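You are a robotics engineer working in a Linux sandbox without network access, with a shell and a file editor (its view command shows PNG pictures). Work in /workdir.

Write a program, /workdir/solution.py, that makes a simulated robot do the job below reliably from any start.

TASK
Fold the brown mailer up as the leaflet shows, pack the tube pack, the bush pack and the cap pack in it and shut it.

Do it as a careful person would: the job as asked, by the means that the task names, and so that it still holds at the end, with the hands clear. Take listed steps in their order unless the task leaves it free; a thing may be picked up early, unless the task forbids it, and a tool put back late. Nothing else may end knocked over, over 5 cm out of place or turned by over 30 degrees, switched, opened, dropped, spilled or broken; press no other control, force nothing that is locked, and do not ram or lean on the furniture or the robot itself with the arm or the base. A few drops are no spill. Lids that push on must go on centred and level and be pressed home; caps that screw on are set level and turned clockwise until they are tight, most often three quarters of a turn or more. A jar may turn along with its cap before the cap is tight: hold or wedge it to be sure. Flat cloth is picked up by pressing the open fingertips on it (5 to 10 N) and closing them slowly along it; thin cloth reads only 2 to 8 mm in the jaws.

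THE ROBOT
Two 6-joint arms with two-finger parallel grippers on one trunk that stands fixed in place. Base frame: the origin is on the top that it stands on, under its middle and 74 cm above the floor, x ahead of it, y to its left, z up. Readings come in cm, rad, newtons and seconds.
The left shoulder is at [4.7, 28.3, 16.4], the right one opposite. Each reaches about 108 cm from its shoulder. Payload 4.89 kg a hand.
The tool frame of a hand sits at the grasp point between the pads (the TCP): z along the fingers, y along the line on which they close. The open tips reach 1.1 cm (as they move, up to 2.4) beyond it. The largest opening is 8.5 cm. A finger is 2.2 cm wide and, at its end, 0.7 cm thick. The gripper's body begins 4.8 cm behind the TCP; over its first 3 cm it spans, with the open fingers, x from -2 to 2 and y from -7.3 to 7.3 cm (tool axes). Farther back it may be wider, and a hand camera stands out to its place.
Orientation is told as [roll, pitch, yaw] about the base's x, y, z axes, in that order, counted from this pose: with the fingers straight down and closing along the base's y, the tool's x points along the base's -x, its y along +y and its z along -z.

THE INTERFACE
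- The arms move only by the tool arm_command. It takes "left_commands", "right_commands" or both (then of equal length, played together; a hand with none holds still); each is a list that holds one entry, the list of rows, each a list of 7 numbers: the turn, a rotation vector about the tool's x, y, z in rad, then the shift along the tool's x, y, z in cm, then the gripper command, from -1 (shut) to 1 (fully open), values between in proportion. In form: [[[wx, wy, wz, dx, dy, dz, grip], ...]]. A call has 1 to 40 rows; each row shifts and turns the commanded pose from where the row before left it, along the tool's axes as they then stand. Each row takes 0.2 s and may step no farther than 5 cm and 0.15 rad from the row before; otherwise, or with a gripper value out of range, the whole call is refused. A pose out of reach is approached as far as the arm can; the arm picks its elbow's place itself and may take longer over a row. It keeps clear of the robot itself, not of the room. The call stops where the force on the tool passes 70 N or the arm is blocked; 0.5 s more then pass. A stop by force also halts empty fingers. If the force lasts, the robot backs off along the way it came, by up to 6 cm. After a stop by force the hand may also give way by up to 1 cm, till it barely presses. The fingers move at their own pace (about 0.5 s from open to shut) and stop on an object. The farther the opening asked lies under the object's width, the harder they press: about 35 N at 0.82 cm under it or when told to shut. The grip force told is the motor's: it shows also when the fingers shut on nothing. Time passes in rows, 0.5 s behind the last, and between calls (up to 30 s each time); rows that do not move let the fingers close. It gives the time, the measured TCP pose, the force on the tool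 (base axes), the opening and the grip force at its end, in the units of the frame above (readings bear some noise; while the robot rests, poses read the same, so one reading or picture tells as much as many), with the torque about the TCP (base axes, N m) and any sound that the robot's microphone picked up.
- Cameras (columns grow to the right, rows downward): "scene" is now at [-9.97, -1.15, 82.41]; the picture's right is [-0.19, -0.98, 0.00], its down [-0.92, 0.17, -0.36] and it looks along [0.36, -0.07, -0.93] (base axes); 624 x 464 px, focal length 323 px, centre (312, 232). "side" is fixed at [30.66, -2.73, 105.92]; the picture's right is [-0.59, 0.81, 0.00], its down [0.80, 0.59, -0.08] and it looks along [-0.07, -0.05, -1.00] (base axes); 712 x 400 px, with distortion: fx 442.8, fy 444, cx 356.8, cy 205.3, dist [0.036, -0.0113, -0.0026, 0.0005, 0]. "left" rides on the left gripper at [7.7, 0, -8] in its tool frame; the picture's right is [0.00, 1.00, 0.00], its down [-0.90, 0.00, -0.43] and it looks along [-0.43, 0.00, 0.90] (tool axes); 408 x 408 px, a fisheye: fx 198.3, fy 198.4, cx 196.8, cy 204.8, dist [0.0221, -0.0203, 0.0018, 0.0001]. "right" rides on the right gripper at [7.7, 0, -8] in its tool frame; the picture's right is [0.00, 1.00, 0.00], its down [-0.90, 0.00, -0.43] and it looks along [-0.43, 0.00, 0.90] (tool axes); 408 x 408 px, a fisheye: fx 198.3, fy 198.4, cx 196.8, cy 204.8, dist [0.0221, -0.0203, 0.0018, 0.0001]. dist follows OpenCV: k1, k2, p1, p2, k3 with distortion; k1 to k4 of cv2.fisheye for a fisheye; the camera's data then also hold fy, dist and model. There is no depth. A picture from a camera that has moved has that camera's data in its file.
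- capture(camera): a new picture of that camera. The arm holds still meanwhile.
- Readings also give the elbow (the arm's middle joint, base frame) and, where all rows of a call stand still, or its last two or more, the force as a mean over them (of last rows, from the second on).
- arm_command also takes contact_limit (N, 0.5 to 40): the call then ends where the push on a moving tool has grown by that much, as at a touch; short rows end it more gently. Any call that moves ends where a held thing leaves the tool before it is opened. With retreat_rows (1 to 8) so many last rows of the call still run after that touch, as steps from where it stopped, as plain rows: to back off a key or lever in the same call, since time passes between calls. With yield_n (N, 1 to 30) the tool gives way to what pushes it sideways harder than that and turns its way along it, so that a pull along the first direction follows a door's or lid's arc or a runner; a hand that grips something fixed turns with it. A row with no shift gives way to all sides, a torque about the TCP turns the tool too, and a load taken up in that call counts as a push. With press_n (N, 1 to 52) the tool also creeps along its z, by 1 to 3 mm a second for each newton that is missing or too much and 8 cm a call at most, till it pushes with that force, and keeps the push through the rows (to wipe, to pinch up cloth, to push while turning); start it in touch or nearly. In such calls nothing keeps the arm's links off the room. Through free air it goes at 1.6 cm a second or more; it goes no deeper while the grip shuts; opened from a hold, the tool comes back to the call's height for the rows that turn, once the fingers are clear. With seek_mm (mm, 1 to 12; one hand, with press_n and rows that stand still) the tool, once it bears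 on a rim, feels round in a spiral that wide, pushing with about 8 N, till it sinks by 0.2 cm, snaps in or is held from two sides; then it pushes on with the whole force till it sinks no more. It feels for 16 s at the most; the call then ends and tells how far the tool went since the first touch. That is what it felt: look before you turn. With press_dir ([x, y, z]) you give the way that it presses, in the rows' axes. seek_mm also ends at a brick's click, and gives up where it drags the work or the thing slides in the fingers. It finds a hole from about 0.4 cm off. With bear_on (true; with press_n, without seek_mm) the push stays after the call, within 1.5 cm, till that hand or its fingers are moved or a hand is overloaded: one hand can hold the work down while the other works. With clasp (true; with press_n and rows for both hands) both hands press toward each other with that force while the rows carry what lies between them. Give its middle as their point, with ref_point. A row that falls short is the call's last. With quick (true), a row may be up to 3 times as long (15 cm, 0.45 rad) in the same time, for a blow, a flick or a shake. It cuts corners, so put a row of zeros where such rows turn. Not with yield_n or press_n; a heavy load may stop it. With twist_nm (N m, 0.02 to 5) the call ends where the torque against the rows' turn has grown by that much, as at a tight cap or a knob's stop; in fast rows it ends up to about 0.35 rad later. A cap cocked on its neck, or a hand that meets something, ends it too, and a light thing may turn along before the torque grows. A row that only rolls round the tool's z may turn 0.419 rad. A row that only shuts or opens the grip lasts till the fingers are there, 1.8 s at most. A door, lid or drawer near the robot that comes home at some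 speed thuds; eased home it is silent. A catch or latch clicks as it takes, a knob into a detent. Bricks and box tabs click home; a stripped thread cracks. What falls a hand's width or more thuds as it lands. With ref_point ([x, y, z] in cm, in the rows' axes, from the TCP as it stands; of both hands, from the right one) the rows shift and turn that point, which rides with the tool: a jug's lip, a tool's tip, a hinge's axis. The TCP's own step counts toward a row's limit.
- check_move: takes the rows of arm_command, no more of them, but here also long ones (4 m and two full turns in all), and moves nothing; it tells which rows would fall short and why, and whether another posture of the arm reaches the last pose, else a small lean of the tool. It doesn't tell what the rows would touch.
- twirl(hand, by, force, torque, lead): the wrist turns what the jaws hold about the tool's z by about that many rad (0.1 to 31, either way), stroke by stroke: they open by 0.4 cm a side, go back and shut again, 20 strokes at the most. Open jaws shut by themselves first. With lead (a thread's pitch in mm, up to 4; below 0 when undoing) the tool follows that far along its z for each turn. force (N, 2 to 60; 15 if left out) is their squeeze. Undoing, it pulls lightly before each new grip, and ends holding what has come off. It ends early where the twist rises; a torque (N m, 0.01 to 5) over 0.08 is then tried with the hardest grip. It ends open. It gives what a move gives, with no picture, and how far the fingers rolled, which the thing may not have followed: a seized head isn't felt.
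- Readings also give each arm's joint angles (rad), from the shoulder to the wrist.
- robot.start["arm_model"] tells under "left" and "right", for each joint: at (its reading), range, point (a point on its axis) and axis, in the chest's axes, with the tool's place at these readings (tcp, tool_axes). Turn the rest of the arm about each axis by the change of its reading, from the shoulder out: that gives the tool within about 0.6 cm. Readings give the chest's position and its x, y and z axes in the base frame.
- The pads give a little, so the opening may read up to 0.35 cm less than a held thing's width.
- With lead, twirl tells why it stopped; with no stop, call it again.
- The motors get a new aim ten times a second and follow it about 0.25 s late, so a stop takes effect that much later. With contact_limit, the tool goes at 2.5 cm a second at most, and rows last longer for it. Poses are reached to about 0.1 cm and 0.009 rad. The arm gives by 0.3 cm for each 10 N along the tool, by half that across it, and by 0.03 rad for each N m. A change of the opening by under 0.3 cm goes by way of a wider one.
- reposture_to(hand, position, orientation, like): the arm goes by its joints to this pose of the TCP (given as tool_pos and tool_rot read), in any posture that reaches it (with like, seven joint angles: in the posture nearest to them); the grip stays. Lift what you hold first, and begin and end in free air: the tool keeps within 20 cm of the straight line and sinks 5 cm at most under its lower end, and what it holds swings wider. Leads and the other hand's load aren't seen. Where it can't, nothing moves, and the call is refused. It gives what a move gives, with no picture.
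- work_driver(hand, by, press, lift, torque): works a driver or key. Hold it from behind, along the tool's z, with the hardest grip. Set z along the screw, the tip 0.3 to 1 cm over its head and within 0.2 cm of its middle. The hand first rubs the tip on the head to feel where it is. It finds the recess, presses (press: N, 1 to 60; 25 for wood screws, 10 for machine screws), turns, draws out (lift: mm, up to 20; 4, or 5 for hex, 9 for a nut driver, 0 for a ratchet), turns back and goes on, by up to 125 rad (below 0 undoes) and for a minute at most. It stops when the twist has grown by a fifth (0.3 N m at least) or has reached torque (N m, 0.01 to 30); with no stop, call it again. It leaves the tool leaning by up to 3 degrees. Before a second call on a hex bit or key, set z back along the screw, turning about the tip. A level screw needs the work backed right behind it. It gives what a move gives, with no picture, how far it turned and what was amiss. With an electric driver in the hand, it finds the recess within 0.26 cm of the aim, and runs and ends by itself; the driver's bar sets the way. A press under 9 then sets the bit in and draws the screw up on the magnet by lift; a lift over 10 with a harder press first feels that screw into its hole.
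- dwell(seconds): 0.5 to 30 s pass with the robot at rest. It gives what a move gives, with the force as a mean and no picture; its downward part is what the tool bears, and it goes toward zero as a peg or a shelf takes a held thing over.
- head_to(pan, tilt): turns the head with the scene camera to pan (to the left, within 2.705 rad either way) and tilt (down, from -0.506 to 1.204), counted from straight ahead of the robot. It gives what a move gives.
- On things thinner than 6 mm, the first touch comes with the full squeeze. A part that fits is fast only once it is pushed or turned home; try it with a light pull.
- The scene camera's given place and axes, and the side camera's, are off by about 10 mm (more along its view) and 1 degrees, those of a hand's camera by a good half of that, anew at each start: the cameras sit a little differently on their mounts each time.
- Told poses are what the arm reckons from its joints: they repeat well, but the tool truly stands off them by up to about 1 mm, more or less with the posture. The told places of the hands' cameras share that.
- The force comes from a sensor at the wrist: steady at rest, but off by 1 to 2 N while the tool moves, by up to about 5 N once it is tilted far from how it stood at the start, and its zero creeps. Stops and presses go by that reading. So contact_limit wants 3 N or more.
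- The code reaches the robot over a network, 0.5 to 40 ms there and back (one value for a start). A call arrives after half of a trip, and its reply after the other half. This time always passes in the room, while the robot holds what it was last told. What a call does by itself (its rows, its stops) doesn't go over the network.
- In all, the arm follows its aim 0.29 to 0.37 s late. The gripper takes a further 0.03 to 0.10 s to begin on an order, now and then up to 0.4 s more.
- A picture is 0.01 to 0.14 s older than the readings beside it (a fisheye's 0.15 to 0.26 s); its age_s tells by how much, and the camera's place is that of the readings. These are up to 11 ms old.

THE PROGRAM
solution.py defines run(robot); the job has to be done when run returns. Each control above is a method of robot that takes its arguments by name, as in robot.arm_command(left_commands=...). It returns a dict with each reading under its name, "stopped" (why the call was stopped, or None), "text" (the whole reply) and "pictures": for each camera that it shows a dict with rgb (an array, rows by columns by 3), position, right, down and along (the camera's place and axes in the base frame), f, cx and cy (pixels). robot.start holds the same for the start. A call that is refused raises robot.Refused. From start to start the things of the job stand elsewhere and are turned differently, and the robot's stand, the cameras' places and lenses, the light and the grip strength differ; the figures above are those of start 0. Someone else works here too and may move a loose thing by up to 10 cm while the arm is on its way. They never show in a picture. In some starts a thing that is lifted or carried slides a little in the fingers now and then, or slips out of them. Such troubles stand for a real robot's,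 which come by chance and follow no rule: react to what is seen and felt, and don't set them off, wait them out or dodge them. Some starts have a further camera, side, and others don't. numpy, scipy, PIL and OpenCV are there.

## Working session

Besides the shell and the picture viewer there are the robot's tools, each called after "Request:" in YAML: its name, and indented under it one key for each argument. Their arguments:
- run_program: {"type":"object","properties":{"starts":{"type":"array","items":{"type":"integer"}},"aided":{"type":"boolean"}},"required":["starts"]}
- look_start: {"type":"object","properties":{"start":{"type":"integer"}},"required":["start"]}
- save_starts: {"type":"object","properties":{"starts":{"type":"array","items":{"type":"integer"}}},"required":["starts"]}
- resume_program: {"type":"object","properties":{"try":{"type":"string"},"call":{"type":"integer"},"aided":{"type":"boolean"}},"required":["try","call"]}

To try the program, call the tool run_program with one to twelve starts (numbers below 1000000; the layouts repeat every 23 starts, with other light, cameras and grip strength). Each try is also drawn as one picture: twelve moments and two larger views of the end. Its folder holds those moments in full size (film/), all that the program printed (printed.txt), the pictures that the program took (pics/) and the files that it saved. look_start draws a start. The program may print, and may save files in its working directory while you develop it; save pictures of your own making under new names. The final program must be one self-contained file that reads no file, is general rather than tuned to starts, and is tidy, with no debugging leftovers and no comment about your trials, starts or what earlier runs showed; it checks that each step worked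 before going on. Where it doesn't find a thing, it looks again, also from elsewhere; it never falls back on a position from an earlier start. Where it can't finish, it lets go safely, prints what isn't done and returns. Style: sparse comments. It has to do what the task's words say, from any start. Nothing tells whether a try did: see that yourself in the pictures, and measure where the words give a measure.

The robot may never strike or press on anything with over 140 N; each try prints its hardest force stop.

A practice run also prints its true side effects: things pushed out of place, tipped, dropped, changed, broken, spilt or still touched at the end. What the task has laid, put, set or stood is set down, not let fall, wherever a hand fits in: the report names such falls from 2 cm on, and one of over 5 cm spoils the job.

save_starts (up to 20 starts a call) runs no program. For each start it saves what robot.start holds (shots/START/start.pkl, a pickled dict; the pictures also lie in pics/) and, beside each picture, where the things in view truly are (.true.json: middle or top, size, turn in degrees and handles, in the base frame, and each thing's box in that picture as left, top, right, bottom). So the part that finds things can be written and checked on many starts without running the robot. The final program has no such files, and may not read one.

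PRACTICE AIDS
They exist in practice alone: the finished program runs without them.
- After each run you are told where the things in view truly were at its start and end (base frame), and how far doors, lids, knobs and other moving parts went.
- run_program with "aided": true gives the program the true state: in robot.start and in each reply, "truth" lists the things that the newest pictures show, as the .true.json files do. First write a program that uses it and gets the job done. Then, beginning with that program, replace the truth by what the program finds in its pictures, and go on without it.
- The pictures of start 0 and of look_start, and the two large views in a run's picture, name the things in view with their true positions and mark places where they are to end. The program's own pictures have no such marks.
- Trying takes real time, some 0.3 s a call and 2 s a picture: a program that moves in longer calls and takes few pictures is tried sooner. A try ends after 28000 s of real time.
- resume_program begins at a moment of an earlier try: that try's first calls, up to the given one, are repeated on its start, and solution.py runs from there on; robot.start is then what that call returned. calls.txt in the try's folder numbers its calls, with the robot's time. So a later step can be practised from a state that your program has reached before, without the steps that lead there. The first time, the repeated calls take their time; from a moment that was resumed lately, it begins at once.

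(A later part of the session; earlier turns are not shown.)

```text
truly, at the end (base frame, cm): brown mailer middle [20.8, -0.7, 0.2], turned 92.0 degrees; tube pack middle [31.8, -26.9, 0.9], turned -90.0 degrees; brown mailer inside top [20.4, -0.8, 0.3], turned 92.0 degrees; bush pack middle [31.8, 24.0, 0.9], turned 90.0 degrees; cap pack middle [31.7, 37.5, 0.9], turned 90.0 degrees; brown mailer left inner wall middle [21.4, -21.4, 0.2], turned to 0.0 degrees (shut 90.0, open 0.0); brown mailer left front ear middle [30.2, -13.1, 0.2], turned to -0.0 degrees (shut 90.0, open 0.0); brown mailer right front ear middle [29.4, 12.2, 0.2], turned to -0.0 degrees (shut 90.0, open 0.0); brown mailer right inner wall middle [20.1, 20.0, 0.2], turned to 0.0 degrees (shut 90.0, open 0.0); brown mailer left wall top middle [21.3, -17.9, 0.2], turned to 0.0 degrees (shut 90.0, open 0.0); brown mailer right wall top middle [20.2, 16.4, 0.2], turned to 0.0 degrees (shut 90.0, open 0.0); brown mailer left outer wall middle [21.2, -14.3, 0.2], turned to -0.0 degrees (shut 90.0, open 0.0); brown mailer right outer wall middle [20.3, 12.9, 0.2], turned to -0.0 degrees (shut 90.0, open 0.0); brown mailer left back ear middle [12.1, -13.6, 0.2], turned to 0.0 degrees (shut 90.0, open 0.0); brown mailer front wall middle [29.9, -0.5, 0.2], turned to 0.0 degrees (shut 90.0, open 0.0); brown mailer right back ear middle [11.4, 11.6, 0.2], turned to 0.0 degrees (shut 90.0, open 0.0)
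truly, parts that move: brown mailer left front ear turns from 90 (shut) to 0 (open) degrees: -0 at the start, -0 to -0 on the way, -0 at the end; brown mailer right front ear turns from 90 (shut) to 0 (open) degrees: -0 at the start, -0 to -0 on the way, -0 at the end; brown mailer left wall top turns from 90 (shut) to 0 (open) degrees: 0 at the start, 0 to 0 on the way, 0 at the end; brown mailer left outer wall turns from 90 (shut) to 0 (open) degrees: -0 at the start, -0 to -0 on the way, -0 at the end; brown mailer right wall top turns from 90 (shut) to 0 (open) degrees: 0 at the start, 0 to 0 on the way, 0 at the end; brown mailer left inner wall turns from 90 (shut) to 0 (open) degrees: 0 at the start, 0 to 0 on the way, 0 at the end; brown mailer right inner wall turns from 90 (shut) to 0 (open) degrees: 0 at the start, 0 to 0 on the way, 0 at the end; brown mailer right outer wall turns from 90 (shut) to 0 (open) degrees: -0 at the start, -0 to -0 on the way, -0 at the end

start 137: the program ran to its end; ended at 85 s after 55 calls; force stops 0; side effects: none; picture: runs/047_start137/film.png
truly, at the start (base frame, cm): brown mailer middle [24.3, 2.3, 0.2], turned 98.0 degrees; tube pack middle [22.5, -30.3, 0.9], turned 122.0 degrees; brown mailer inside top [23.9, 2.2, 0.3], turned 98.0 degrees; bush pack middle [19.7, 36.3, 0.9], turned 66.0 degrees; cap pack middle [32.7, 33.8, 0.9], turned -84.0 degrees; brown mailer left front ear middle [35.0, -8.9, 0.2], turned to -0.0 degrees (shut 90.0, open 0.0); brown mailer front wall middle [33.3, 3.6, 0.2], turned to 0.0 degrees (shut 90.0, open 0.0); brown mailer left outer wall middle [26.2, -11.2, 0.2], turned to -0.0 degrees (shut 90.0, open 0.0); brown mailer left wall top middle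 [26.7, -14.7, 0.2], turned to 0.0 degrees (shut 90.0, open 0.0)
truly, at the end (base frame, cm): brown mailer middle [24.3, 2.3, 0.2], turned 98.0 degrees; tube pack middle [22.5, -30.3, 0.9], turned 122.0 degrees; brown mailer inside top [23.9, 2.2, 0.3], turned 98.0 degrees; bush pack middle [31.6, 43.6, 0.9], turned -90.0 degrees; cap pack middle [31.9, 27.0, 0.9], turned -89.0 degrees; brown mailer right front ear middle [31.4, 16.1, 0.2], turned to -0.0 degrees (shut 90.0, open 0.0); brown mailer left inner wall middle [27.2, -18.2, 0.2], turned to 0.0 degrees (shut 90.0, open 0.0); brown mailer right inner wall middle [21.4, 22.8, 0.2], turned to 0.0 degrees (shut 90.0, open 0.0); brown mailer left wall top middle [26.7, -14.7, 0.2], turned to 0.0 degrees (shut 90.0, open 0.0); brown mailer right wall top middle [21.9, 19.3, 0.2], turned to 0.0 degrees (shut 90.0, open 0.0); brown mailer right outer wall middle [22.4, 15.8, 0.2], turned to -0.0 degrees (shut 90.0, open 0.0); brown mailer left front ear middle [35.0, -8.9, 0.2], turned to -0.0 degrees (shut 90.0, open 0.0); brown mailer left outer wall middle [26.2, -11.2, 0.2], turned to -0.0 degrees (shut 90.0, open 0.0); brown mailer front wall middle [33.3, 3.6, 0.2], turned to 0.0 degrees (shut 90.0, open 0.0); brown mailer left back ear middle [17.1, -11.5, 0.2], turned to 0.0 degrees (shut 90.0, open 0.0); brown mailer right back ear middle [13.6, 13.5, 0.2], turned to 0.0 degrees (shut 90.0, open 0.0)
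truly, parts that move: brown mailer left front ear turns from 90 (shut) to 0 (open) degrees: -0 at the start, -0 to -0 on the way, -0 at the end; brown mailer front wall turns from 90 (shut) to 0 (open) degrees: 0 at the start, 0 to 0 on the way, 0 at the end; brown mailer left outer wall turns from 90 (shut) to 0 (open) degrees: -0 at the start, -0 to -0 on the way, -0 at the end; brown mailer left wall top turns from 90 (shut) to 0 (open) degrees: 0 at the start, 0 to 0 on the way, 0 at the end; brown mailer right front ear turns from 90 (shut) to 0 (open) degrees: -0 at the start, -0 to -0 on the way, -0 at the end; brown mailer left inner wall turns from 90 (shut) to 0 (open) degrees: 0 at the start, 0 to 0 on the way, 0 at the end; brown mailer right outer wall turns from 90 (shut) to 0 (open) degrees: -0 at the start, -0 to -0 on the way, -0 at the end; brown mailer right wall top turns from 90 (shut) to 0 (open) degrees: 0 at the start, 0 to 0 on the way, 0 at the end
```

```bash
cd /workdir; for d in runs/047_*; do echo "--- $d"; grep -E "plan|STUCK|MARGIN|STOP|FAIL|Error| e-?[0-9]|LEFT|heard|F-?[0-9]+,-?[0-9]+,-?[0-9]{2}" $d/log.txt | grep -v "changed by as much" | cut -c1-230 | sed 's/ gate.*\] / /'; done
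```

```text
--- runs/047_start116
   plan tube 23,-38,138 left c0 t15 a0 goal[31.8, -31.5, 90.0] r0 [0, 1] 1.2 0.1s
   plan bush 24,34,41 right c0 t0 a0 goal[31.8, 34.5, -90.0] r0 [0, 1] 1.4 0.1s
#42 carry+21 r e-0.1,-0.1,-0.2 op4.21   
#53 park+6 l r e0.3,0.1,-0.1   
   plan cap 7,28,148 right c0 t15 a0 goal[25.0, -28.5, 270.0] r0 [0, 4] 0.9 0.5s
#61 carry+15 r e0.4,-0.3,1.9   
   STUCK the cap pack is not in the jaws
--- runs/047_start117
   plan tube 26,-45,-99 left c0 t0 a0 goal[31.8, -27.0, -90.0] r0 [0, 1] 1.4 0.0s
   plan bush 23,28,-87 right c0 t0 a0 goal[31.8, 30.0, -90.0] r0 [0, 1] 1.4 0.1s
#51 park+6 l r e-0.3,0.0,-0.1   
   plan cap 6,28,-68 left c0 t-30 a0 goal[31.8, 40.5, -90.0] r0 [0, 0] 1.2 0.7s
#53 carry+8 l e0.1,-0.2,-0.1   
--- runs/047_start118
   plan tube 28,-39,12 left c0 t0 a0 goal[31.8, -33.0, 90.0] r0 [0, 1] 1.4 0.0s
   plan bush 7,20,172 left c270 t15 a0 goal[31.8, 25.5, 270.0] r1 [0, 0] 1.1 0.9s
   plan cap 24,28,78 right c270 t0 a0 goal[31.8, 36.0, 90.0] r0 [0, 1] 1.2 0.3s
#55 carry+8 r e-0.1,-0.2,-0.2   
--- runs/047_start121
   plan tube 16,-30,170 left c180 t-15 a0 goal[31.8, -31.5, 270.0] r0 [0, 1] 1.2 0.2s
#13 carry+8 l e0.4,1.2,19.4   
   STUCK the left hand fell short of its aim
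   plan bush 28,36,176 right c0 t0 a0 goal[31.8, 24.0, 90.0] r0 [0, 1] 1.4 0.1s
   plan cap 18,36,58 right c270 t-15 a0 goal[31.8, 34.5, 90.0] r0 [0, 1] 1.1 0.1s
#55 park+6 l r e0.3,0.1,-0.0   
--- runs/047_start122
   plan tube 21,-45,-119 left c0 t15 a0 goal[31.8, -37.5, -90.0] r0 [0, 1] 1.2 0.1s
#18 carry+14 l e0.3,0.4,2.1   
#19 carry+15 l e0.3,0.5,2.1   
   STUCK the tube pack is not in the jaws
   plan bush 19,25,15 right c0 t0 a0 goal[31.8, 24.0, -90.0] r0 [0, 1] 1.4 0.2s
#25 carry+8 r e0.5,-0.0,0.0   
#30 carry+14 r e1.0,-0.3,5.4   
   STUCK the right hand fell short of its aim
   plan cap 6,22,-15 right c0 t0 a0 goal[31.8, -33.0, -90.0] r0 [0, 3] 1.0 0.6s
--- runs/047_start123
   plan tube 23,-44,91 left c0 t0 a0 goal[31.8, -27.0, 90.0] r0 [0, 1] 1.4 0.0s
   plan bush 27,30,-159 right c0 t0 a0 goal[31.8, 24.0, -90.0] r0 [0, 1] 1.4 0.0s
   plan cap 15,32,155 left c180 t-30 a0 goal[31.8, 34.5, 90.0] r0 [0, 0] 1.2 0.2s
#59 carry+14 l e-0.1,-0.3,-0.0 F-0,-3,-0   
#60 carry+15 l e-0.1,-0.3,-0.0   
#61 carry+16 l e-0.1,-0.3,-0.0 op4.12   
#62 carry+21 l e-0.1,-0.3,-0.3 F2,-3,-10 op4.15   
--- runs/047_start125
   plan tube 1,-28,123 right c0 t-30 a0 goal[31.8, -27.0, 90.0] r0 [0, 0] 1.2 0.2s
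#21 carry+21 r e0.0,-0.1,-0.2 F0,1,-10 op3.40   
   plan bush 21,31,-6 right c0 t0 a0 goal[31.8, 27.0, -90.0] r0 [0, 1] 1.4 0.2s
#52 park+6 l r e-0.3,-0.0,0.1   
   plan cap 1,29,9 right c180 t-15 a0 goal[31.8, 37.5, 90.0] r3 [0, 4] 0.8 1.2s
#53 park+6 l e-0.0,-0.1,0.2 r   
#63 carry+21 r e-24.7,-0.4,-0.1 op4.12   
   STUCK the right hand fell short of its aim
#65 set_down+3 r e-0.0,0.0,2.9 op4.12   
   STUCK the right hand fell short of its aim
--- runs/047_start126
   plan tube 20,-42,-107 left c0 t30 a0 goal[31.8, -27.0, -90.0] r0 [0, 1] 1.1 0.3s
#19 carry+15 l e0.2,0.3,0.7   
#20 carry+16 l e0.2,0.3,0.7 op3.40   
#21 carry+21 l e0.2,0.3,0.7 F-3,0,-2 op3.40   
#22 carry+21 l e0.2,0.3,0.7 op3.40   
#23 set_down+2 l e0.2,0.3,0.7 op3.40   
#24 set_down+3 l e0.2,0.3,1.0 F-3,1,3 op3.40   
#25 set_down+6 l e0.2,0.4,0.7   
#26 set_down+7 l e0.1,0.4,0.7   
#31 park+6 l e0.1,0.3,0.8 r   
   plan bush 30,41,144 right c0 t0 a0 goal[31.8, 40.5, 90.0] r0 [0, 1] 1.4 0.1s
   plan cap 30,30,43 left c0 t-15 a0 goal[25.0, -25.5, 90.0] r0 [0, 0] 1.3 1.1s
#64 carry+21 l e-0.0,0.2,-0.2 op4.13   
--- runs/047_start129
   plan tube 21,-39,-66 left c180 t0 a4 goal[31.8, -34.5, -90.0] r0 [0, 1] 1.2 0.1s
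#19 carry+15 l e-0.0,0.1,2.1   
   STUCK the tube pack is not in the jaws
   plan bush 34,34,-144 left c0 t0 a0 goal[31.8, 25.5, -90.0] r0 [0, 0] 1.5 0.0s
   plan cap 9,24,-53 left c180 t30 a0 goal[31.8, 36.0, -90.0] r0 [0, 0] 1.2 0.3s
--- runs/047_start133
   plan tube 24,44,179 right c0 t0 a0 goal[31.8, 37.5, 90.0] r0 [0, 1] 1.4 0.0s
#19 carry+15 r e0.0,0.0,2.3   
   STUCK the right hand fell short of its aim
   plan bush 20,-31,74 left c0 t-30 a0 goal[31.8, -25.5, 90.0] r0 [0, 0] 1.2 0.1s
#41 park+6 l e-0.3,-0.0,0.3 r   
   plan cap 32,-16,1 left c90 t0 a0 goal[31.8, 34.5, 90.0] r0 [0, 0] 1.2 0.4s
--- runs/047_start134
   plan tube 24,-36,176 left c180 t0 a0 goal[31.8, -27.0, 270.0] r0 [0, 1] 1.4 0.1s
   plan bush 32,33,94 left c0 t0 a0 goal[31.8, 24.0, 90.0] r0 [0, 0] 1.5 0.0s
   plan cap 9,29,14 left c270 t-30 a0 goal[31.8, 37.5, 90.0] r0 [0, 0] 1.0 0.3s
--- runs/047_start137
   plan tube 23,-31,122 left c0 t0 a0 goal[31.8, -31.5, 90.0] r0 [0, 1] 1.4 0.1s
#13 carry+8 l e0.6,2.6,19.4   
   STUCK the left hand fell short of its aim
   plan bush 20,36,66 right c270 t-15 a0 goal[31.8, 43.5, -90.0] r0 [0, 1] 1.1 0.2s
#28 set_down+3 r e-0.1,0.0,0.3 F0,0,5 op6.98   
#35 park+6 l r e-0.4,0.0,-0.1   
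   plan cap 33,34,-84 left c0 t0 a0 goal[31.8, 27.0, -90.0] r0 [0, 0] 1.5 0.0s
```

```bash
cd /workdir; ls; ls src dev; wc -l src/*.py; cat src/core.py
```

```text
dev
pics
runs
shots
solution.py
src
start0
dev:
base.py
bot.py
e1.py
e2.py
e3.py
fake.py
job.py
job_v1.py
kin.py
last.sh
lay.py
lk.py
looks.py
mk.sh
off.py
steps.py
t1.py
t2.py
t3.py
t4.py
t5.py
t6.py
t7.py
t8.py
t9.py
t_lid.py
t_reach.py
t_tab.py
vis.py
vt.py
wrap.py

src:
core.py
dev.py
fake.py
job.py
last.sh
mk.sh
see.py
view.py
x1.py
x2.py
x3.py
  249 src/core.py
   57 src/dev.py
   48 src/fake.py
  832 src/job.py
   82 src/see.py
  221 src/view.py
   46 src/x1.py
   16 src/x2.py
   13 src/x3.py
 1564 total
"""Fold a FEFCO 0427 mailer, pack three small packs in it and shut it. Lengths in cm, angles in degrees."""
import re
from collections import namedtuple
from itertools import product

import cv2
import numpy as np
from scipy.spatial import cKDTree
from scipy.spatial.transform import Rotation as Rot


class Stuck(Exception):
    """A step could not be done."""


def A(*v):
    return np.array(v, float)


def unit(v):
    return np.asarray(v, float) / np.linalg.norm(v)


def cs(deg):
    return np.cos(np.radians(deg)), np.sin(np.radians(deg))


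def rot(axis, deg):
    x, y, z = unit(axis)
    K = np.array([[0, -z, y], [z, 0, -x], [-y, x, 0]])
    c, s = cs(deg)
    return np.eye(3) + s * K + (1 - c) * K @ K


def wrap(deg, period=360):
    return (deg + period / 2) % period - period / 2


X, Y, UP = np.eye(3)
DOWN = np.diag([-1.0, 1.0, -1.0])
SIDE = {'left': 1, 'right': -1}


def other(h):
    return 'left' if h == 'right' else 'right'


def jaws(cm):
    return float(np.clip(cm / 4.25 - 1, -1, 1))


def tip_len(grip):
    return float(np.interp(grip, [-1, -0.5, 0, 0.5, 1], [2.4, 2.33, 2.1, 1.7, 1.1]))


def by_tips(p, R, gap):
    """A pose is (TCP, axes, grip); this one is given by its fingertips."""
    return p - R[:, 2] * tip_len(jaws(gap)), R, jaws(gap)


def shifted(pose, d):
    return pose[0] + d, pose[1], pose[2]


# ---------------------------------------------------------------- arms

LIMITS = np.array([[-2.967, 2.967], [-1.658, 1.955], [0.035, 2.862], [-1.152, 4.765], [-2.967, 2.967], [-3.054, 3.054]])
POST = [(A(0, 0, 0), A(0, 0, 5), 4.5), (A(-7, 0, 10), A(5, 0, 10), 3), (A(-1, 0, 10), A(-14, 0, 75), 2.5)]


def posture(h, p, R):
    """Joint angles (elbow up) and link capsules for a tool pose, or None."""
    mirror = A(1, -SIDE[h], 1)
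    z, x = R[:, 2] * mirror, R[:, 0] * mirror
    w, base = p * mirror - 24.22 * z, A(6, -42, 16.4)
    d = w - base
    r2 = d[0] ** 2 + d[1] ** 2 - 13.4 ** 2
    if r2 < 1:
        return None
    q1 = np.arctan2(d[1], d[0]) - np.arctan2(13.4, np.sqrt(r2))
    f, n = A(np.cos(q1), np.sin(q1), 0), A(-np.sin(q1), np.cos(q1), 0)
    q5 = np.arccos(np.clip(z @ n, -1, 1))
    k = np.cross(z, n) / max(np.sin(q5), 1e-6)
    c = w - 10 * k
    a, b = (c - base) @ f, c[2] - base[2]
    cq = (a * a + b * b - 42.5 ** 2 - 39.2 ** 2) / (2 * 42.5 * 39.2)
    if abs(cq) > 1:
        return None
    q3 = np.arccos(cq)
    q2 = np.arctan2(a, b) - np.arctan2(39.2 * np.sin(q3), 42.5 + 39.2 * cq)
    q4 = (q2 + q3 + np.arctan2(k[2], k @ f) - 1.8 + np.pi) % (2 * np.pi) + 1.8 - np.pi
    q6 = np.arctan2(np.cross(-k, x) @ z, -k @ x)
    e = base + 42.5 * (np.sin(q2) * f + np.cos(q2) * UP)
    links = [(base - 10 * UP, base + 2 * UP, 6), (base + 3.8 * n, base + 15.8 * n, 6), (base + 13.8 * n, e + 13.8 * n, 5),
             (e + 2.7 * n, e + 14.7 * n, 5.5), (e + 0.7 * n, c - 12.7 * n, 3.8), (c - 14.7 * n, c - 0.7 * n, 4),
             (c - k, c + 11 * k, 4), (w - 2 * z, w + 12 * z, 4)]
    return A(q1, q2, q3, q4, q5, q6), [(u * mirror, v * mirror, r) for u, v, r in links]


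def hand_capsules(p, R, grip):
    g = (grip + 1) * 2.125
    parts = [((0, -1.5, -12), (0, -1.5, -8), 3), ((0, 1.5, -12), (0, 1.5, -8), 3), ((7.7, 0, -10), (4, 0, -13), 2.2)]
    for s in (-1, 1):
        parts += [((0, s * 4.3, -8), (0, s * (g + 1.8), -3), 1.8),
                  ((0, s * (g + 0.3), -2), (0, s * (g + 0.3), 1.2 - 0.3 * g), 1.1)]
    return [(p + R @ A(*a), p + R @ A(*b), r) for a, b, r in parts]


def capsules(h, pose):
    arm = posture(h, *pose[:2])
    return (arm[1] if arm else []) + hand_capsules(*pose)


def gaps(U, V):
    """Clearances between two lists of capsules."""
    a, b, r = (np.array(x)[:, None] for x in zip(*U))
    c, d, q = (np.array(x)[None] for x in zip(*V))
    u, v, w = b - a, d - c, a - c
    uu, vv, uv = (u * u).sum(-1) + 1e-9, (v * v).sum(-1) + 1e-9, (u * v).sum(-1)
    uw, vw = (u * w).sum(-1), (v * w).sum(-1)
    s = np.clip((uv * vw - vv * uw) / (uu * vv - uv * uv + 1e-9), 0, 1)
    t = np.clip((uv * s + vw) / vv, 0, 1)
    s = np.clip((uv * t - uw) / uu, 0, 1)
    return np.linalg.norm(w + s[..., None] * u - t[..., None] * v, axis=-1) - r - q


def margin(h, pose, around=()):
    """Room left (cm) to the joint limits, the robot itself, the table and further capsules."""
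    arm = posture(h, *pose[:2])
    if arm is None:
        return -50.0
    q, c = arm[0], arm[1] + hand_capsules(*pose)
    own = gaps(c[5:], c[:5])
    return min(20 * np.minimum(q - LIMITS[:, 0], LIMITS[:, 1] - q).min() - 0.6, 20 * (min(q[4], np.pi - q[4]) - 0.3),
               own[:3, :3].min() - 4.3, own[3:, :3].min() - 3.7, own[3:, 4].min() - 3,
               gaps(c, POST + list(around)).min() - 1, min(min(a[2], b[2]) - r for a, b, r in c[4:11]) - 0.5)


class Leg:
    """Straight piece of a tool path; it rolls the way round that keeps the last joint in its range."""

    def __init__(self, h, a, b):
        self.a, self.b = a, b
        Q = a[1].T @ b[1]
        n = np.cross(UP, Q[:, 2])
        self.swing = n / (np.linalg.norm(n) + 1e-12) * np.arccos(np.clip(Q[2, 2], -1, 1))
        Q = Rot.from_rotvec(-self.swing).as_matrix() @ Q
        self.roll = np.arctan2(Q[1, 0], Q[0, 0])
        if abs(self.roll) > 0.3:
            arms = [posture(h, *self.at(f)[:2]) for f in np.linspace(0, 1, 7)]
            if all(arms) and np.abs(np.diff([q[5] for q, _ in arms])).max() > 3:
                self.roll -= np.copysign(2 * np.pi, self.roll)

    def at(self, f):
        R = Rot.from_rotvec(self.swing * f) * Rot.from_rotvec(UP * self.roll * f)
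        return self.a[0] + (self.b[0] - self.a[0]) * f, self.a[1] @ R.as_matrix(), float(self.b[2])

    def rows(self, step, turn):
        need = max(np.linalg.norm(self.b[0] - self.a[0]) / step, np.hypot(np.linalg.norm(self.swing), self.roll) / turn)
        return max(1, int(np.ceil(need - 1e-6)))


def path_margin(h, way, around=(), enough=-49):
    least, rolls = 50, []
    for a, b in zip(way, way[1:]):
        leg = Leg(h, a, b)
        for f in np.linspace(0, 1, leg.rows(4, 0.35) + 1)[1:]:
            pose = leg.at(f)
            least = min(least, margin(h, pose, around))
            if least < enough:
                return least
            rolls.append(posture(h, *pose[:2])[0][5])
            if np.ptp(rolls[-2:]) > 3:
                return -50
    return least


class Bot:
    """Moves the hands along lists of poses and keeps track of what they were told."""

    def __init__(self, robot):
        self.robot, self.last, self.heard = robot, robot.start, ''
        self.cmd = {h: self.pose(h) for h in SIDE}

    def pose(self, h):
        R = Rot.from_euler('xyz', self.last[h + '_tool_rot']).as_matrix() @ DOWN
        return A(*self.last[h + '_tool_pos']), R, jaws(self.opening(h))

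    def opening(self, h):
        return self.last[h + '_opening']

    def force(self, h):
        return A(*self.last[h + '_ft_force'])

    def wait(self, seconds):
        self.last = self.robot.dwell(seconds=seconds)
        self.heard += ''.join(re.findall(r'heard:.*', self.last['text']))

    def over(self, h, pose, z):
        """Way to a pose that crosses over at height z or above."""
        now = self.cmd[h]
        return [shifted(now, UP * max(0, z - now[0][2])), shifted(pose, UP * max(0, z - pose[0][2])), pose]

    def go(self, h, way, **kw):
        self.move({h: way}, **kw)

    def move(self, ways, step=5.0, turn=0.145, **kw):
        path = {h: [self.cmd[h]] for h in ways}
        for i in range(max(map(len, ways.values()))):
            legs = {h: Leg(h, path[h][-1], way[min(i, len(way) - 1)]) for h, way in ways.items()}
            n = max(leg.rows(step, turn) for leg in legs.values())
            for h, leg in legs.items():
                path[h] += [leg.at(j / n) for j in range(1, n + 1)]
        poses = zip(*(path.get(h, [self.cmd[h]] * len(next(iter(path.values())))) for h in SIDE))
        apart = [gaps(*map(capsules, SIDE, pair)).min() for pair in poses]
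        if min(apart) < min(0, apart[0] - 0.3):
            raise Stuck('the arms would meet')
        self.play(path, **kw)
        for h in ways:
            p, R, _ = self.pose(h)
            off = np.linalg.norm(p - self.cmd[h][0])
            if off > 2.2 or np.linalg.norm(self.force(h)) < 2.5 and (
                    off > 0.22 or Rot.from_matrix(R.T @ self.cmd[h][1]).magnitude() > 0.02):
                self.cmd[h] = p, R, self.cmd[h][2]
            if off > 2.2:
                raise Stuck('the %s hand fell short of its aim' % h)

    def play(self, path, **kw):
        def row(a, b):
            return [*map(float, Rot.from_matrix(a[1].T @ b[1]).as_rotvec()), *map(float, a[1].T @ (b[0] - a[0])), b[2]]

        while (n := min(40, len(next(iter(path.values()))) - 1)) > 0:
            rows = {h + '_commands': [[row(P[i], P[i + 1]) for i in range(n)]] for h, P in path.items()}
            self.last = self.robot.arm_command(**rows, **kw)
            self.heard += ''.join(re.findall(r'heard:.*', self.last['text']))
            why = self.last['stopped']
            if not why:
                self.cmd.update({h: P[n] for h, P in path.items()})
                path = {h: P[n:] for h, P in path.items()}
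                continue
            n = min(n, int((re.findall(r'row (\d+)', why) or [n])[0]))
            overload = 'passed its limit' in why
            for h in SIDE if overload else path:
                self.cmd[h] = *self.pose(h)[:2], (path[h][n] if h in path else self.cmd[h])[2]
            if 'held thing' not in why:
                if overload or 'contact_limit' not in kw:
                    raise Stuck('a hand was blocked')
                return
            path = {h: [Leg(h, self.cmd[h], P[n]).at(f / 4) for f in range(4)] + P[n:] for h, P in path.items()}
```

```bash
cd /workdir; cat src/see.py; cat src/view.py
```

```text
# ---------------------------------------------------------------- shapes

def blank():
    """Panels as name: (parent, point on the crease, direction away from it, outline).

    The origin is the middle of the base, u runs along the front wall and v towards the lid."""
    def both(half):
        return half + [(-u, v) for u, v in half[::-1]]

    ear = [(10, 6.25), (14.9, 6.25), (15.3, 6.7), (15.3, 10.7), (13, 12), (10, 12.2)]
    panels = {
        'base': (None, (0, 0), (0, 1), both([(10.33, -5.9), (10.33, 5.9)])),
        'front': ('base', (0, -5.9), (0, -1), both([(0.1, -11.2), (0.85, -11.55), (1.2, -12.4), (10, -12.4), (10, -5.9)])),
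        'back': ('base', (0, 5.9), (0, 1), both([(10, 5.9), (10, 12.43)])),
        'lid': ('back', (0, 12.43), (0, 1), both([(9.2, 12.43), (9.2, 23.9)])),
        'tuck': ('lid', (0, 23.9), (0, 1), both([(8.6, 23.9), (8.6, 27.5), (8, 29.1), (6.4, 29.75)]))}
    inner = [(17.51, 5.55), (23.7, 5.25), (23.7, 4.1), (23.95, 4.1), (23.95, 2.2), (23.7, 2.2)]
    sides = {
        'front ear': ('front', 10, [(u, -v) for u, v in ear[::-1]]),
        'back ear': ('back', 10, ear),
        'outer': ('base', 10.33, [(10.33, -6), (16.83, -6), (16.83, 6), (10.33, 6)]),
        'top': ('outer', 16.83, [(16.83, -6), (17.51, -5.55), (17.51, 5.55), (16.83, 6)]),
        'inner': ('top', 17.51, [(u, -v) for u, v in inner] + inner[::-1]),
        'wing': ('lid', 9.2, [(9.2, 12.85), (11, 13.4), (12.3, 14.5), (13.5, 16), (14.5, 17.5), (14.5, 21.4), (9.2, 23.2)])}
    for m, (name, (parent, hinge, outline)) in product((1, -1), sides.items()):
        parent = parent if parent in panels else (parent, m)
        panels[name, m] = parent, (m * hinge, 0), (m, 0), [(m * u, v) for u, v in outline][::m]
    return panels


class Shape:
    """Hinged flat panels. A state holds x, y, z, yaw and the angles of the creases."""

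    def __init__(self, panels, thick, step):
        self.panels, self.thick = panels, thick
        rim, normal, along, fill, owner = [], [], [], [], []
        for i, (_, _, _, outline) in enumerate(panels.values()):
            P = np.array(outline, float)
            for a, b in zip(P, np.roll(P, -1, 0)):
                t, n = unit(b - a), max(1, round(np.linalg.norm(b - a) / step))
                for f in (0, *((np.arange(n) + 0.5) / n)):
                    rim.append((*(a + f * (b - a)), 0))
                    along.append((*t, 0))
                    normal.append((t[1], -t[0], 0) if f else (0, 0, 0))
                    owner.append(i)
            fill += [(*(P.mean(0) + f * (p - P.mean(0))), 0, i) for p in P for f in (0.45, 0.85)]
        self.rim, self.normal, self.along, self.owner, self.fill = map(np.array, (rim, normal, along, owner, fill))

    def frames(self, state):
        F = {None: (rot(UP, state['yaw']), A(state['x'], state['y'], state.get('z', 0) + self.thick / 2))}
        for name, (parent, at, out, _) in self.panels.items():
            R, t = F[parent]
            Q, at = rot((out[1], -out[0], 0), state.get(name, 0)), A(*at, 0)
            F[name] = R @ Q, t + R @ (at - Q @ at)
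        return [np.array(x[1:]) for x in zip(*F.values())]

    def place(self, state, points, owner):
        R, t = self.frames(state)
        return np.einsum('nij,...nj->...ni', R[owner], points) + t[owner]

    def faces(self):
        return np.array([self.rim + s * self.thick / 2 * UP for s in (-1, 1)])

    def mask(self, view, state):
        q = np.round(view.project(self.place(state, self.faces(), self.owner)).clip(-2000, 2000) * 8).astype(np.int32)
        mask = np.zeros(view.rgb.shape[:2], np.uint8)
        for i in range(len(self.panels)):
            low, high = np.ascontiguousarray(q[:, self.owner == i])
            for polygon in (low, high, cv2.convexHull(np.vstack([low, high])) if len(self.panels) == 1 else high):
                cv2.fillPoly(mask, [polygon], 1, shift=3)
        return mask


def box(length, width, height):
    outline = [(a * length / 2, b * width / 2) for a, b in ((1, -1), (1, 1), (-1, 1), (-1, -1))]
    return Shape({'body': (None, (0, 0), (0, 1), outline)}, height, 0.4)


MAILER = Shape(blank(), 0.3, 0.8)
PACKS = {'tube': (13.5, 3.4, 1.7), 'bush': (7.0, 4.2, 1.7), 'cap': (6.6, 4.2, 1.7)}


# ---------------------------------------------------------------- pictures

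def sample(image, q):
    flat = q.reshape(-1, 2).astype(np.float32)
    flat = np.pad(flat, ((0, -len(flat) % 256), (0, 0))).reshape(-1, 256, 2)
    got = cv2.remap(image, flat, None, cv2.INTER_LINEAR, borderMode=cv2.BORDER_CONSTANT)
    return got.reshape(-1, *image.shape[2:])[:q.size // 2].reshape(*q.shape[:-1], *image.shape[2:])


class View:
    """A picture with its camera; mount is that camera's offset (cm, degrees) from where it is said to be."""

    def __init__(self, name, picture, mount, robot_parts):
        self.name, self.mount, self.paint = name, mount, {}
        self.rgb = cv2.GaussianBlur(picture['rgb'].astype(np.float32), (0, 0), 0.7)
        self.eye, self.axes = A(*picture['position']), np.array([picture[k] for k in ('right', 'down', 'along')])
        self.f, self.centre = A(picture['f'], picture.get('fy', picture['f'])), A(picture['cx'], picture['cy']) - 0.5
        self.fisheye, self.dist = picture.get('model') == 'fisheye', np.resize([*picture.get('dist', ()), 0, 0, 0, 0, 0], 5)
        rows, cols = self.rgb.shape[:2]
        q = (np.stack(np.meshgrid(np.arange(0, cols, 4), np.arange(0, rows, 4)), -1) + 1.5 - self.centre) / self.f
        r = np.linalg.norm(q, axis=-1, keepdims=True) + 1e-9
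        angle = r if self.fisheye else np.arctan(r)
        rays = np.concatenate([q / r * np.sin(angle), np.cos(angle)], -1).reshape(-1, 3) @ self.axes
        ends = self.eye + rays * (self.eye[2] / np.maximum(-rays[:, 2:], self.eye[2] / 200))
        parts = [c for c, gap in zip(robot_parts, gaps([(self.eye, self.eye, 0)], robot_parts)[0]) if gap > 1]
        clear = gaps([(self.eye, end, 0) for end in ends], parts).min(1) > 0.4
        whole = lambda cells: cv2.resize(cells.reshape(q.shape[:2]).astype(np.float32), (cols, rows)) > 0.9
        self.clear = whole(clear & (r.ravel() < 1.03))
        self.top = self.clear & whole((np.abs(ends[:, 0] - 15) < 25) & (np.abs(ends[:, 1]) < 62) & (ends[:, 2] < 0.1))
        self.table = self.clear & whole((np.abs(ends[:, 0] - 18) < 15) & (np.abs(ends[:, 1]) < 48) & (ends[:, 2] < 0.1))

    def project(self, P, mount=None):
        m = self.mount if mount is None else mount
        x, y, z = np.moveaxis(((P - self.eye) @ self.axes.T - m[:3]) @ Rot.from_rotvec(np.radians(m[3:])).as_matrix(), -1, 0)
        k = self.dist
        if self.fisheye:
            r = np.hypot(x, y) + 1e-9
            a = np.minimum(np.arctan2(r, z), 1.7)
            s = a * np.polyval([*k[3::-1], 1], a * a) / r
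            x, y = x * s, y * s
        else:
            x, y = (np.clip(t / np.maximum(z, 0.1), -2, 2) for t in (x, y))
            r2 = np.minimum(x * x + y * y, 1.6)
            s = np.polyval([k[4], k[1], k[0], 1], r2)
            x, y = (x * s + 2 * k[2] * x * y + k[3] * (r2 + 2 * x * x), y * s + k[2] * (r2 + 2 * y * y) + 2 * k[3] * x * y)
        return np.stack([x, y], -1) * self.f + self.centre

    def grey(self):
        """Colour of the bare table."""
        seen = self.rgb[self.table]
        plain = seen[(np.ptp(seen, axis=1) < 0.27 * seen.max(1)) & (seen.sum(1) > 150)]
        return np.median(plain, 0) if len(plain) > 500 else None

    def classify(self, grey):
        """Paint each thing's likelihood from 0 to 1, and mark where the picture tells anything."""
        ramp = lambda x, a, b: np.clip((x - a) / (b - a), 0, 1).astype(np.float32)
        grow = lambda mask, n: cv2.dilate(mask.astype(np.uint8), np.ones((n, n), np.uint8)) > 0
        rgb = self.rgb / grey.astype(np.float32)
        light = rgb.mean(-1) + 0.01
        warm = (rgb[..., 0] - rgb[..., 2]) / (3 * light)
        self.known = (self.clear & ~grow((light < 0.4) & (np.abs(warm + 0.03) < 0.13) | (light < 0.1), 3)).astype(np.float32)
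        ground = np.where(self.top & (self.known > 0) & (warm > -0.1), light, 1)[::4, ::4]
        ground = cv2.medianBlur(np.uint8(ground.clip(0, 2.5) * 100), 31 if self.fisheye else 13) / np.float32(100)
        bright = light / cv2.resize(ground + 0.01, light.shape[::-1])
        yellow = np.maximum(ramp(warm, 0.24, 0.36) * ramp(light, 0.3, 0.5), ramp(warm, 0.06, 0.12) * ramp(bright, 1.35, 1.6))
        self.paint = {'mailer': ramp(warm, 0, 0.18) * ~grow(yellow > 0.7, 5), 'bush': yellow, 'tube': ramp(warm, -0.13, -0.33),
                      'cap': ramp(bright, 1.1, 1.45) * ramp(np.abs(warm - 0.02), 0.1, 0.06)}

    def evidence(self, name):
        return (2 * self.paint[name] - 1) * self.known

    def edges(self, name, shape, state, reach):
        """Points of the shape's silhouette, their normals in the picture and where the edge is seen along those."""
        faces = shape.faces()
        P = shape.place(state, faces, shape.owner)
        q = self.project(P)
        n = (self.project(shape.place(state, faces[0] + 0.1 * shape.along, shape.owner)) - q[0]) @ [[0, 1], [-1, 0]]
        n /= np.linalg.norm(n, axis=1, keepdims=True) + 1e-9
        scale = np.linalg.norm(P[0] - self.eye, axis=1) / self.f[0]
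        mask, found = shape.mask(self, state).astype(np.float32), []
        for out in (n, -n):
            face = (q * out).sum(-1).argmax(0)
            p = q[face, np.arange(len(n))]
            free = sample(mask, p + 2 * out) + sample(mask, p + 3.5 * out) < 0.2
            i = np.flatnonzero(free & shape.normal.any(1) & (sample(self.known, p) > 0.5) & (scale > 0.035))
            if not len(i):
                continue
            step = np.clip(reach / scale[i] / 16, 0.35, 2.5)[:, None]
            s = np.arange(-22, 23) * step
            line = p[i, None] + s[..., None] * out[i, None]
            ink, known = sample(self.paint[name], line), sample(self.known, line) > 0.9
            a, b, k = ink[:, 6:-6], ink[:, 7:-5], known[:, 1:-11] & known[:, 6:-6] & known[:, 12:]
            falls = (a >= 0.5) & (b < 0.5) & (ink[:, 1:-11] > 0.6) & (ink[:, 12:] < 0.4) & k
            where = s[:, 6:-6] + step * (a - 0.5) / np.maximum(a - b, 1e-6)
            where = where[np.arange(len(i)), np.where(falls, np.abs(where), 1e3).argmin(1)]
            i, where = i[falls.any(1)], where[falls.any(1)]
            found.append((i, face[i], out[i], (p[i] * out[i]).sum(1) + where, scale[i]))
        return [np.concatenate(x) for x in zip(*found)]


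def fit(name, shape, views, state, spread, reaches, mounts=None):
    """Move the free entries of a state (and the mounts) until the shape's silhouette lies on the edges seen."""
    keys, mounts, faces = list(spread), mounts or {}, shape.faces()
    x = A(*(state.get(k, 0) for k in keys), *(m for mount in mounts.values() for m in mount))
    prior = np.r_[x[:len(keys)], np.zeros(6 * len(mounts))]
    sigma = A(*spread.values(), *(0.8 if camera == 'scene' else 0.45 for camera in mounts for _ in range(6)))
    unpack = lambda x: ({**state, **dict(zip(keys, x))}, dict(zip(mounts, x[len(keys):].reshape(-1, 6))))
    for reach in reaches:
        seen = [(v, e) for v in views if (e := v.edges(name, shape, unpack(x)[0], reach)) and len(e[0])]
        if not seen:
            return state, spread

        def misses(x):
            now, mount = unpack(x)
            P = shape.place(now, faces, shape.owner)
            return np.concatenate([((v.project(P[face, i], mount.get(v.name)) * n).sum(1) - at) * scale
                                   for v, (i, face, n, at, scale) in seen])

        noise = np.concatenate([0.08 + 0.7 * e[4] for _, e in seen])
        r = misses(x)
        J = np.array([(misses(x + 0.01 * e) - r) / 0.01 for e in np.eye(len(x))]).T
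        d = np.zeros(len(x))
        for _ in range(6):
            w = 0.25 / noise ** 2 / (1 + ((r + J @ d) / np.maximum(noise, reach / 3)) ** 2) ** 2
            H = J.T @ (w[:, None] * J) + np.diag(sigma ** -2)
            d = -np.linalg.solve(H, J.T @ (w * r) + (x - prior) / sigma ** 2)
        x = x + d
        for camera, mount in unpack(x)[1].items():
            mounts[camera][:] = mount
    doubt = np.sqrt(np.diag(np.linalg.inv(H)))
    return unpack(x)[0], dict(zip(keys, doubt))


def search(name, views, points, weights, cells, yaws):
    """The place and turn at which weighted points best match a thing's paint, and that match."""
    best, evidence = (-np.inf, None), [(v, v.evidence(name)) for v in views]
    for yaw in yaws:
        P = cells[:, None] + points @ rot(UP, yaw).T
        score = sum(sample(e, v.project(P)) for v, e in evidence) @ weights
        i = score.argmax()
        best = max(best, (score[i], dict(x=cells[i, 0], y=cells[i, 1], yaw=yaw)), key=lambda b: b[0])
    return best[::-1]


def grid(x, y, dx, dy, step):
    return np.array([(x + a, y + b, 0) for a in np.arange(-dx, dx + 0.01, step) for b in np.arange(-dy, dy + 0.01, step)])


def overlap(name, shape, views, state):
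    """Area (cm2) of the shape's silhouettes that has its paint, less the area that has not; and the area seen."""
    total = np.zeros(2)
    for v in views:
        mask = shape.mask(v, state) > 0
        pixel = (np.clip(np.linalg.norm(v.eye - (state['x'], state['y'], 3)), 20, 70) / v.f[0]) ** 2
        known = v.known[mask]
        total += pixel * A(((2 * v.paint[name][mask] - 1) * known).sum(), known.sum())
    return total


def track_mailer(views, state, unsure=(), mounts=None):
    """Refine the expected state; the unsure creases may be at any angle. None if the mailer is not seen."""
    pose = dict(x=3, y=3, yaw=8)
    if 'x' in state:
        wide = [(grid(state['x'], state['y'], 12, 12, 1.2), state['yaw'] + np.arange(-30, 31, 6))]
    else:
        wide = []
    wide.append((grid(24, 0, 22, 26, 1.7), np.arange(-180, 180, 7.5)))
    results = []
    for area in [None] * ('x' in state) + wide:
        now = dict(state)
        if area:
            body = MAILER.place({**state, 'x': 0, 'y': 0, 'yaw': 0}, MAILER.fill[::2, :3], MAILER.fill[::2, 3].astype(int))
            now.update(search('mailer', views[:3], body, np.ones(len(body)), *area)[0])
        for key in unsure:
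            angles = np.arange(0, 111, 7.5)
            match = [overlap('mailer', MAILER, views, {**now, key: a})[0] - 0.08 * abs(a - state.get(key, 0)) for a in angles]
            now[key] = angles[np.argmax(match)]
        spread = {k: 6 if now.get(k) or 'ear' in k[0] else 1 for k in list(MAILER.panels)[1:]}
        now, _ = fit('mailer', MAILER, views, now, {**pose, **{k: s / 4 for k, s in spread.items() if s > 1}}, (2.5, 1.5), mounts)
        now, doubt = fit('mailer', MAILER, views, now, {**pose, **{k: s for k, s in spread.items() if s > 1}}, (1.2, 0.8, 0.5, 0.4), mounts)
        good, seen = overlap('mailer', MAILER, views, now)
        results.append((good / (seen + 20), now))
        if results[-1][0] > 0.78:
            break
    return max(results, key=lambda r: r[0])


def find_pack(name, views, near=None, reach=12):
    """Pose of a pack lying on the table or in the mailer, and how well it matches."""
    length, width, height = PACKS[name]
    shape = box(*PACKS[name])
    top = np.array([(a * length, b * width, height) for a in np.linspace(-0.42, 0.42, 7) for b in (-0.33, 0, 0.33)])
    edge = shape.normal.any(1)
    ring = (shape.rim + 1.3 * shape.normal)[edge][::3] + UP * height / 2
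    weights = np.r_[np.full(len(top), 1 / len(top)), np.full(len(ring), -1 / len(ring))]
    floor = near.get('z', 0) if near else 0
    cells = (grid(near['x'], near['y'], reach, reach, 0.5) if near else grid(18, 0, 30, 68, 0.7)) + floor * UP
    body = top[:, None] * (0.4, 0.4, 1)
    score = sum(sample(v.paint[name] * v.known, v.project(cells + body[::4])) for v in views).sum(0)
    state, match = search(name, views, np.vstack([top, ring]), weights, cells[np.argsort(-score)[:600]], np.arange(0, 180, 9))
    state, _ = fit(name, shape, views, {**state, 'z': floor}, dict(x=1, y=1, yaw=10), (1.0, 0.7, 0.5, 0.4))
    return state if match > 0.9 else None


class Eyes:
    def __init__(self, robot, bot):
        self.robot, self.bot = robot, bot
        self.mounts = {camera: np.zeros(6) for camera in ('scene', 'left', 'right')}
        self.greys = {}

    def views(self):
        self.bot.wait(0.5)
        parts = POST + [c for h in SIDE for c in capsules(h, self.bot.pose(h))]
        views = [View(c, self.robot.capture(camera=c)['pictures'][c], mount, parts) for c, mount in self.mounts.items()]
        for v in views:
            grey = v.grey()
            first = self.greys.setdefault(v.name, np.full(3, 115.0) if grey is None else grey)
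            v.classify(first if grey is None else first * np.clip(grey.sum() / first.sum(), 0.75, 1.3))
        return views
```

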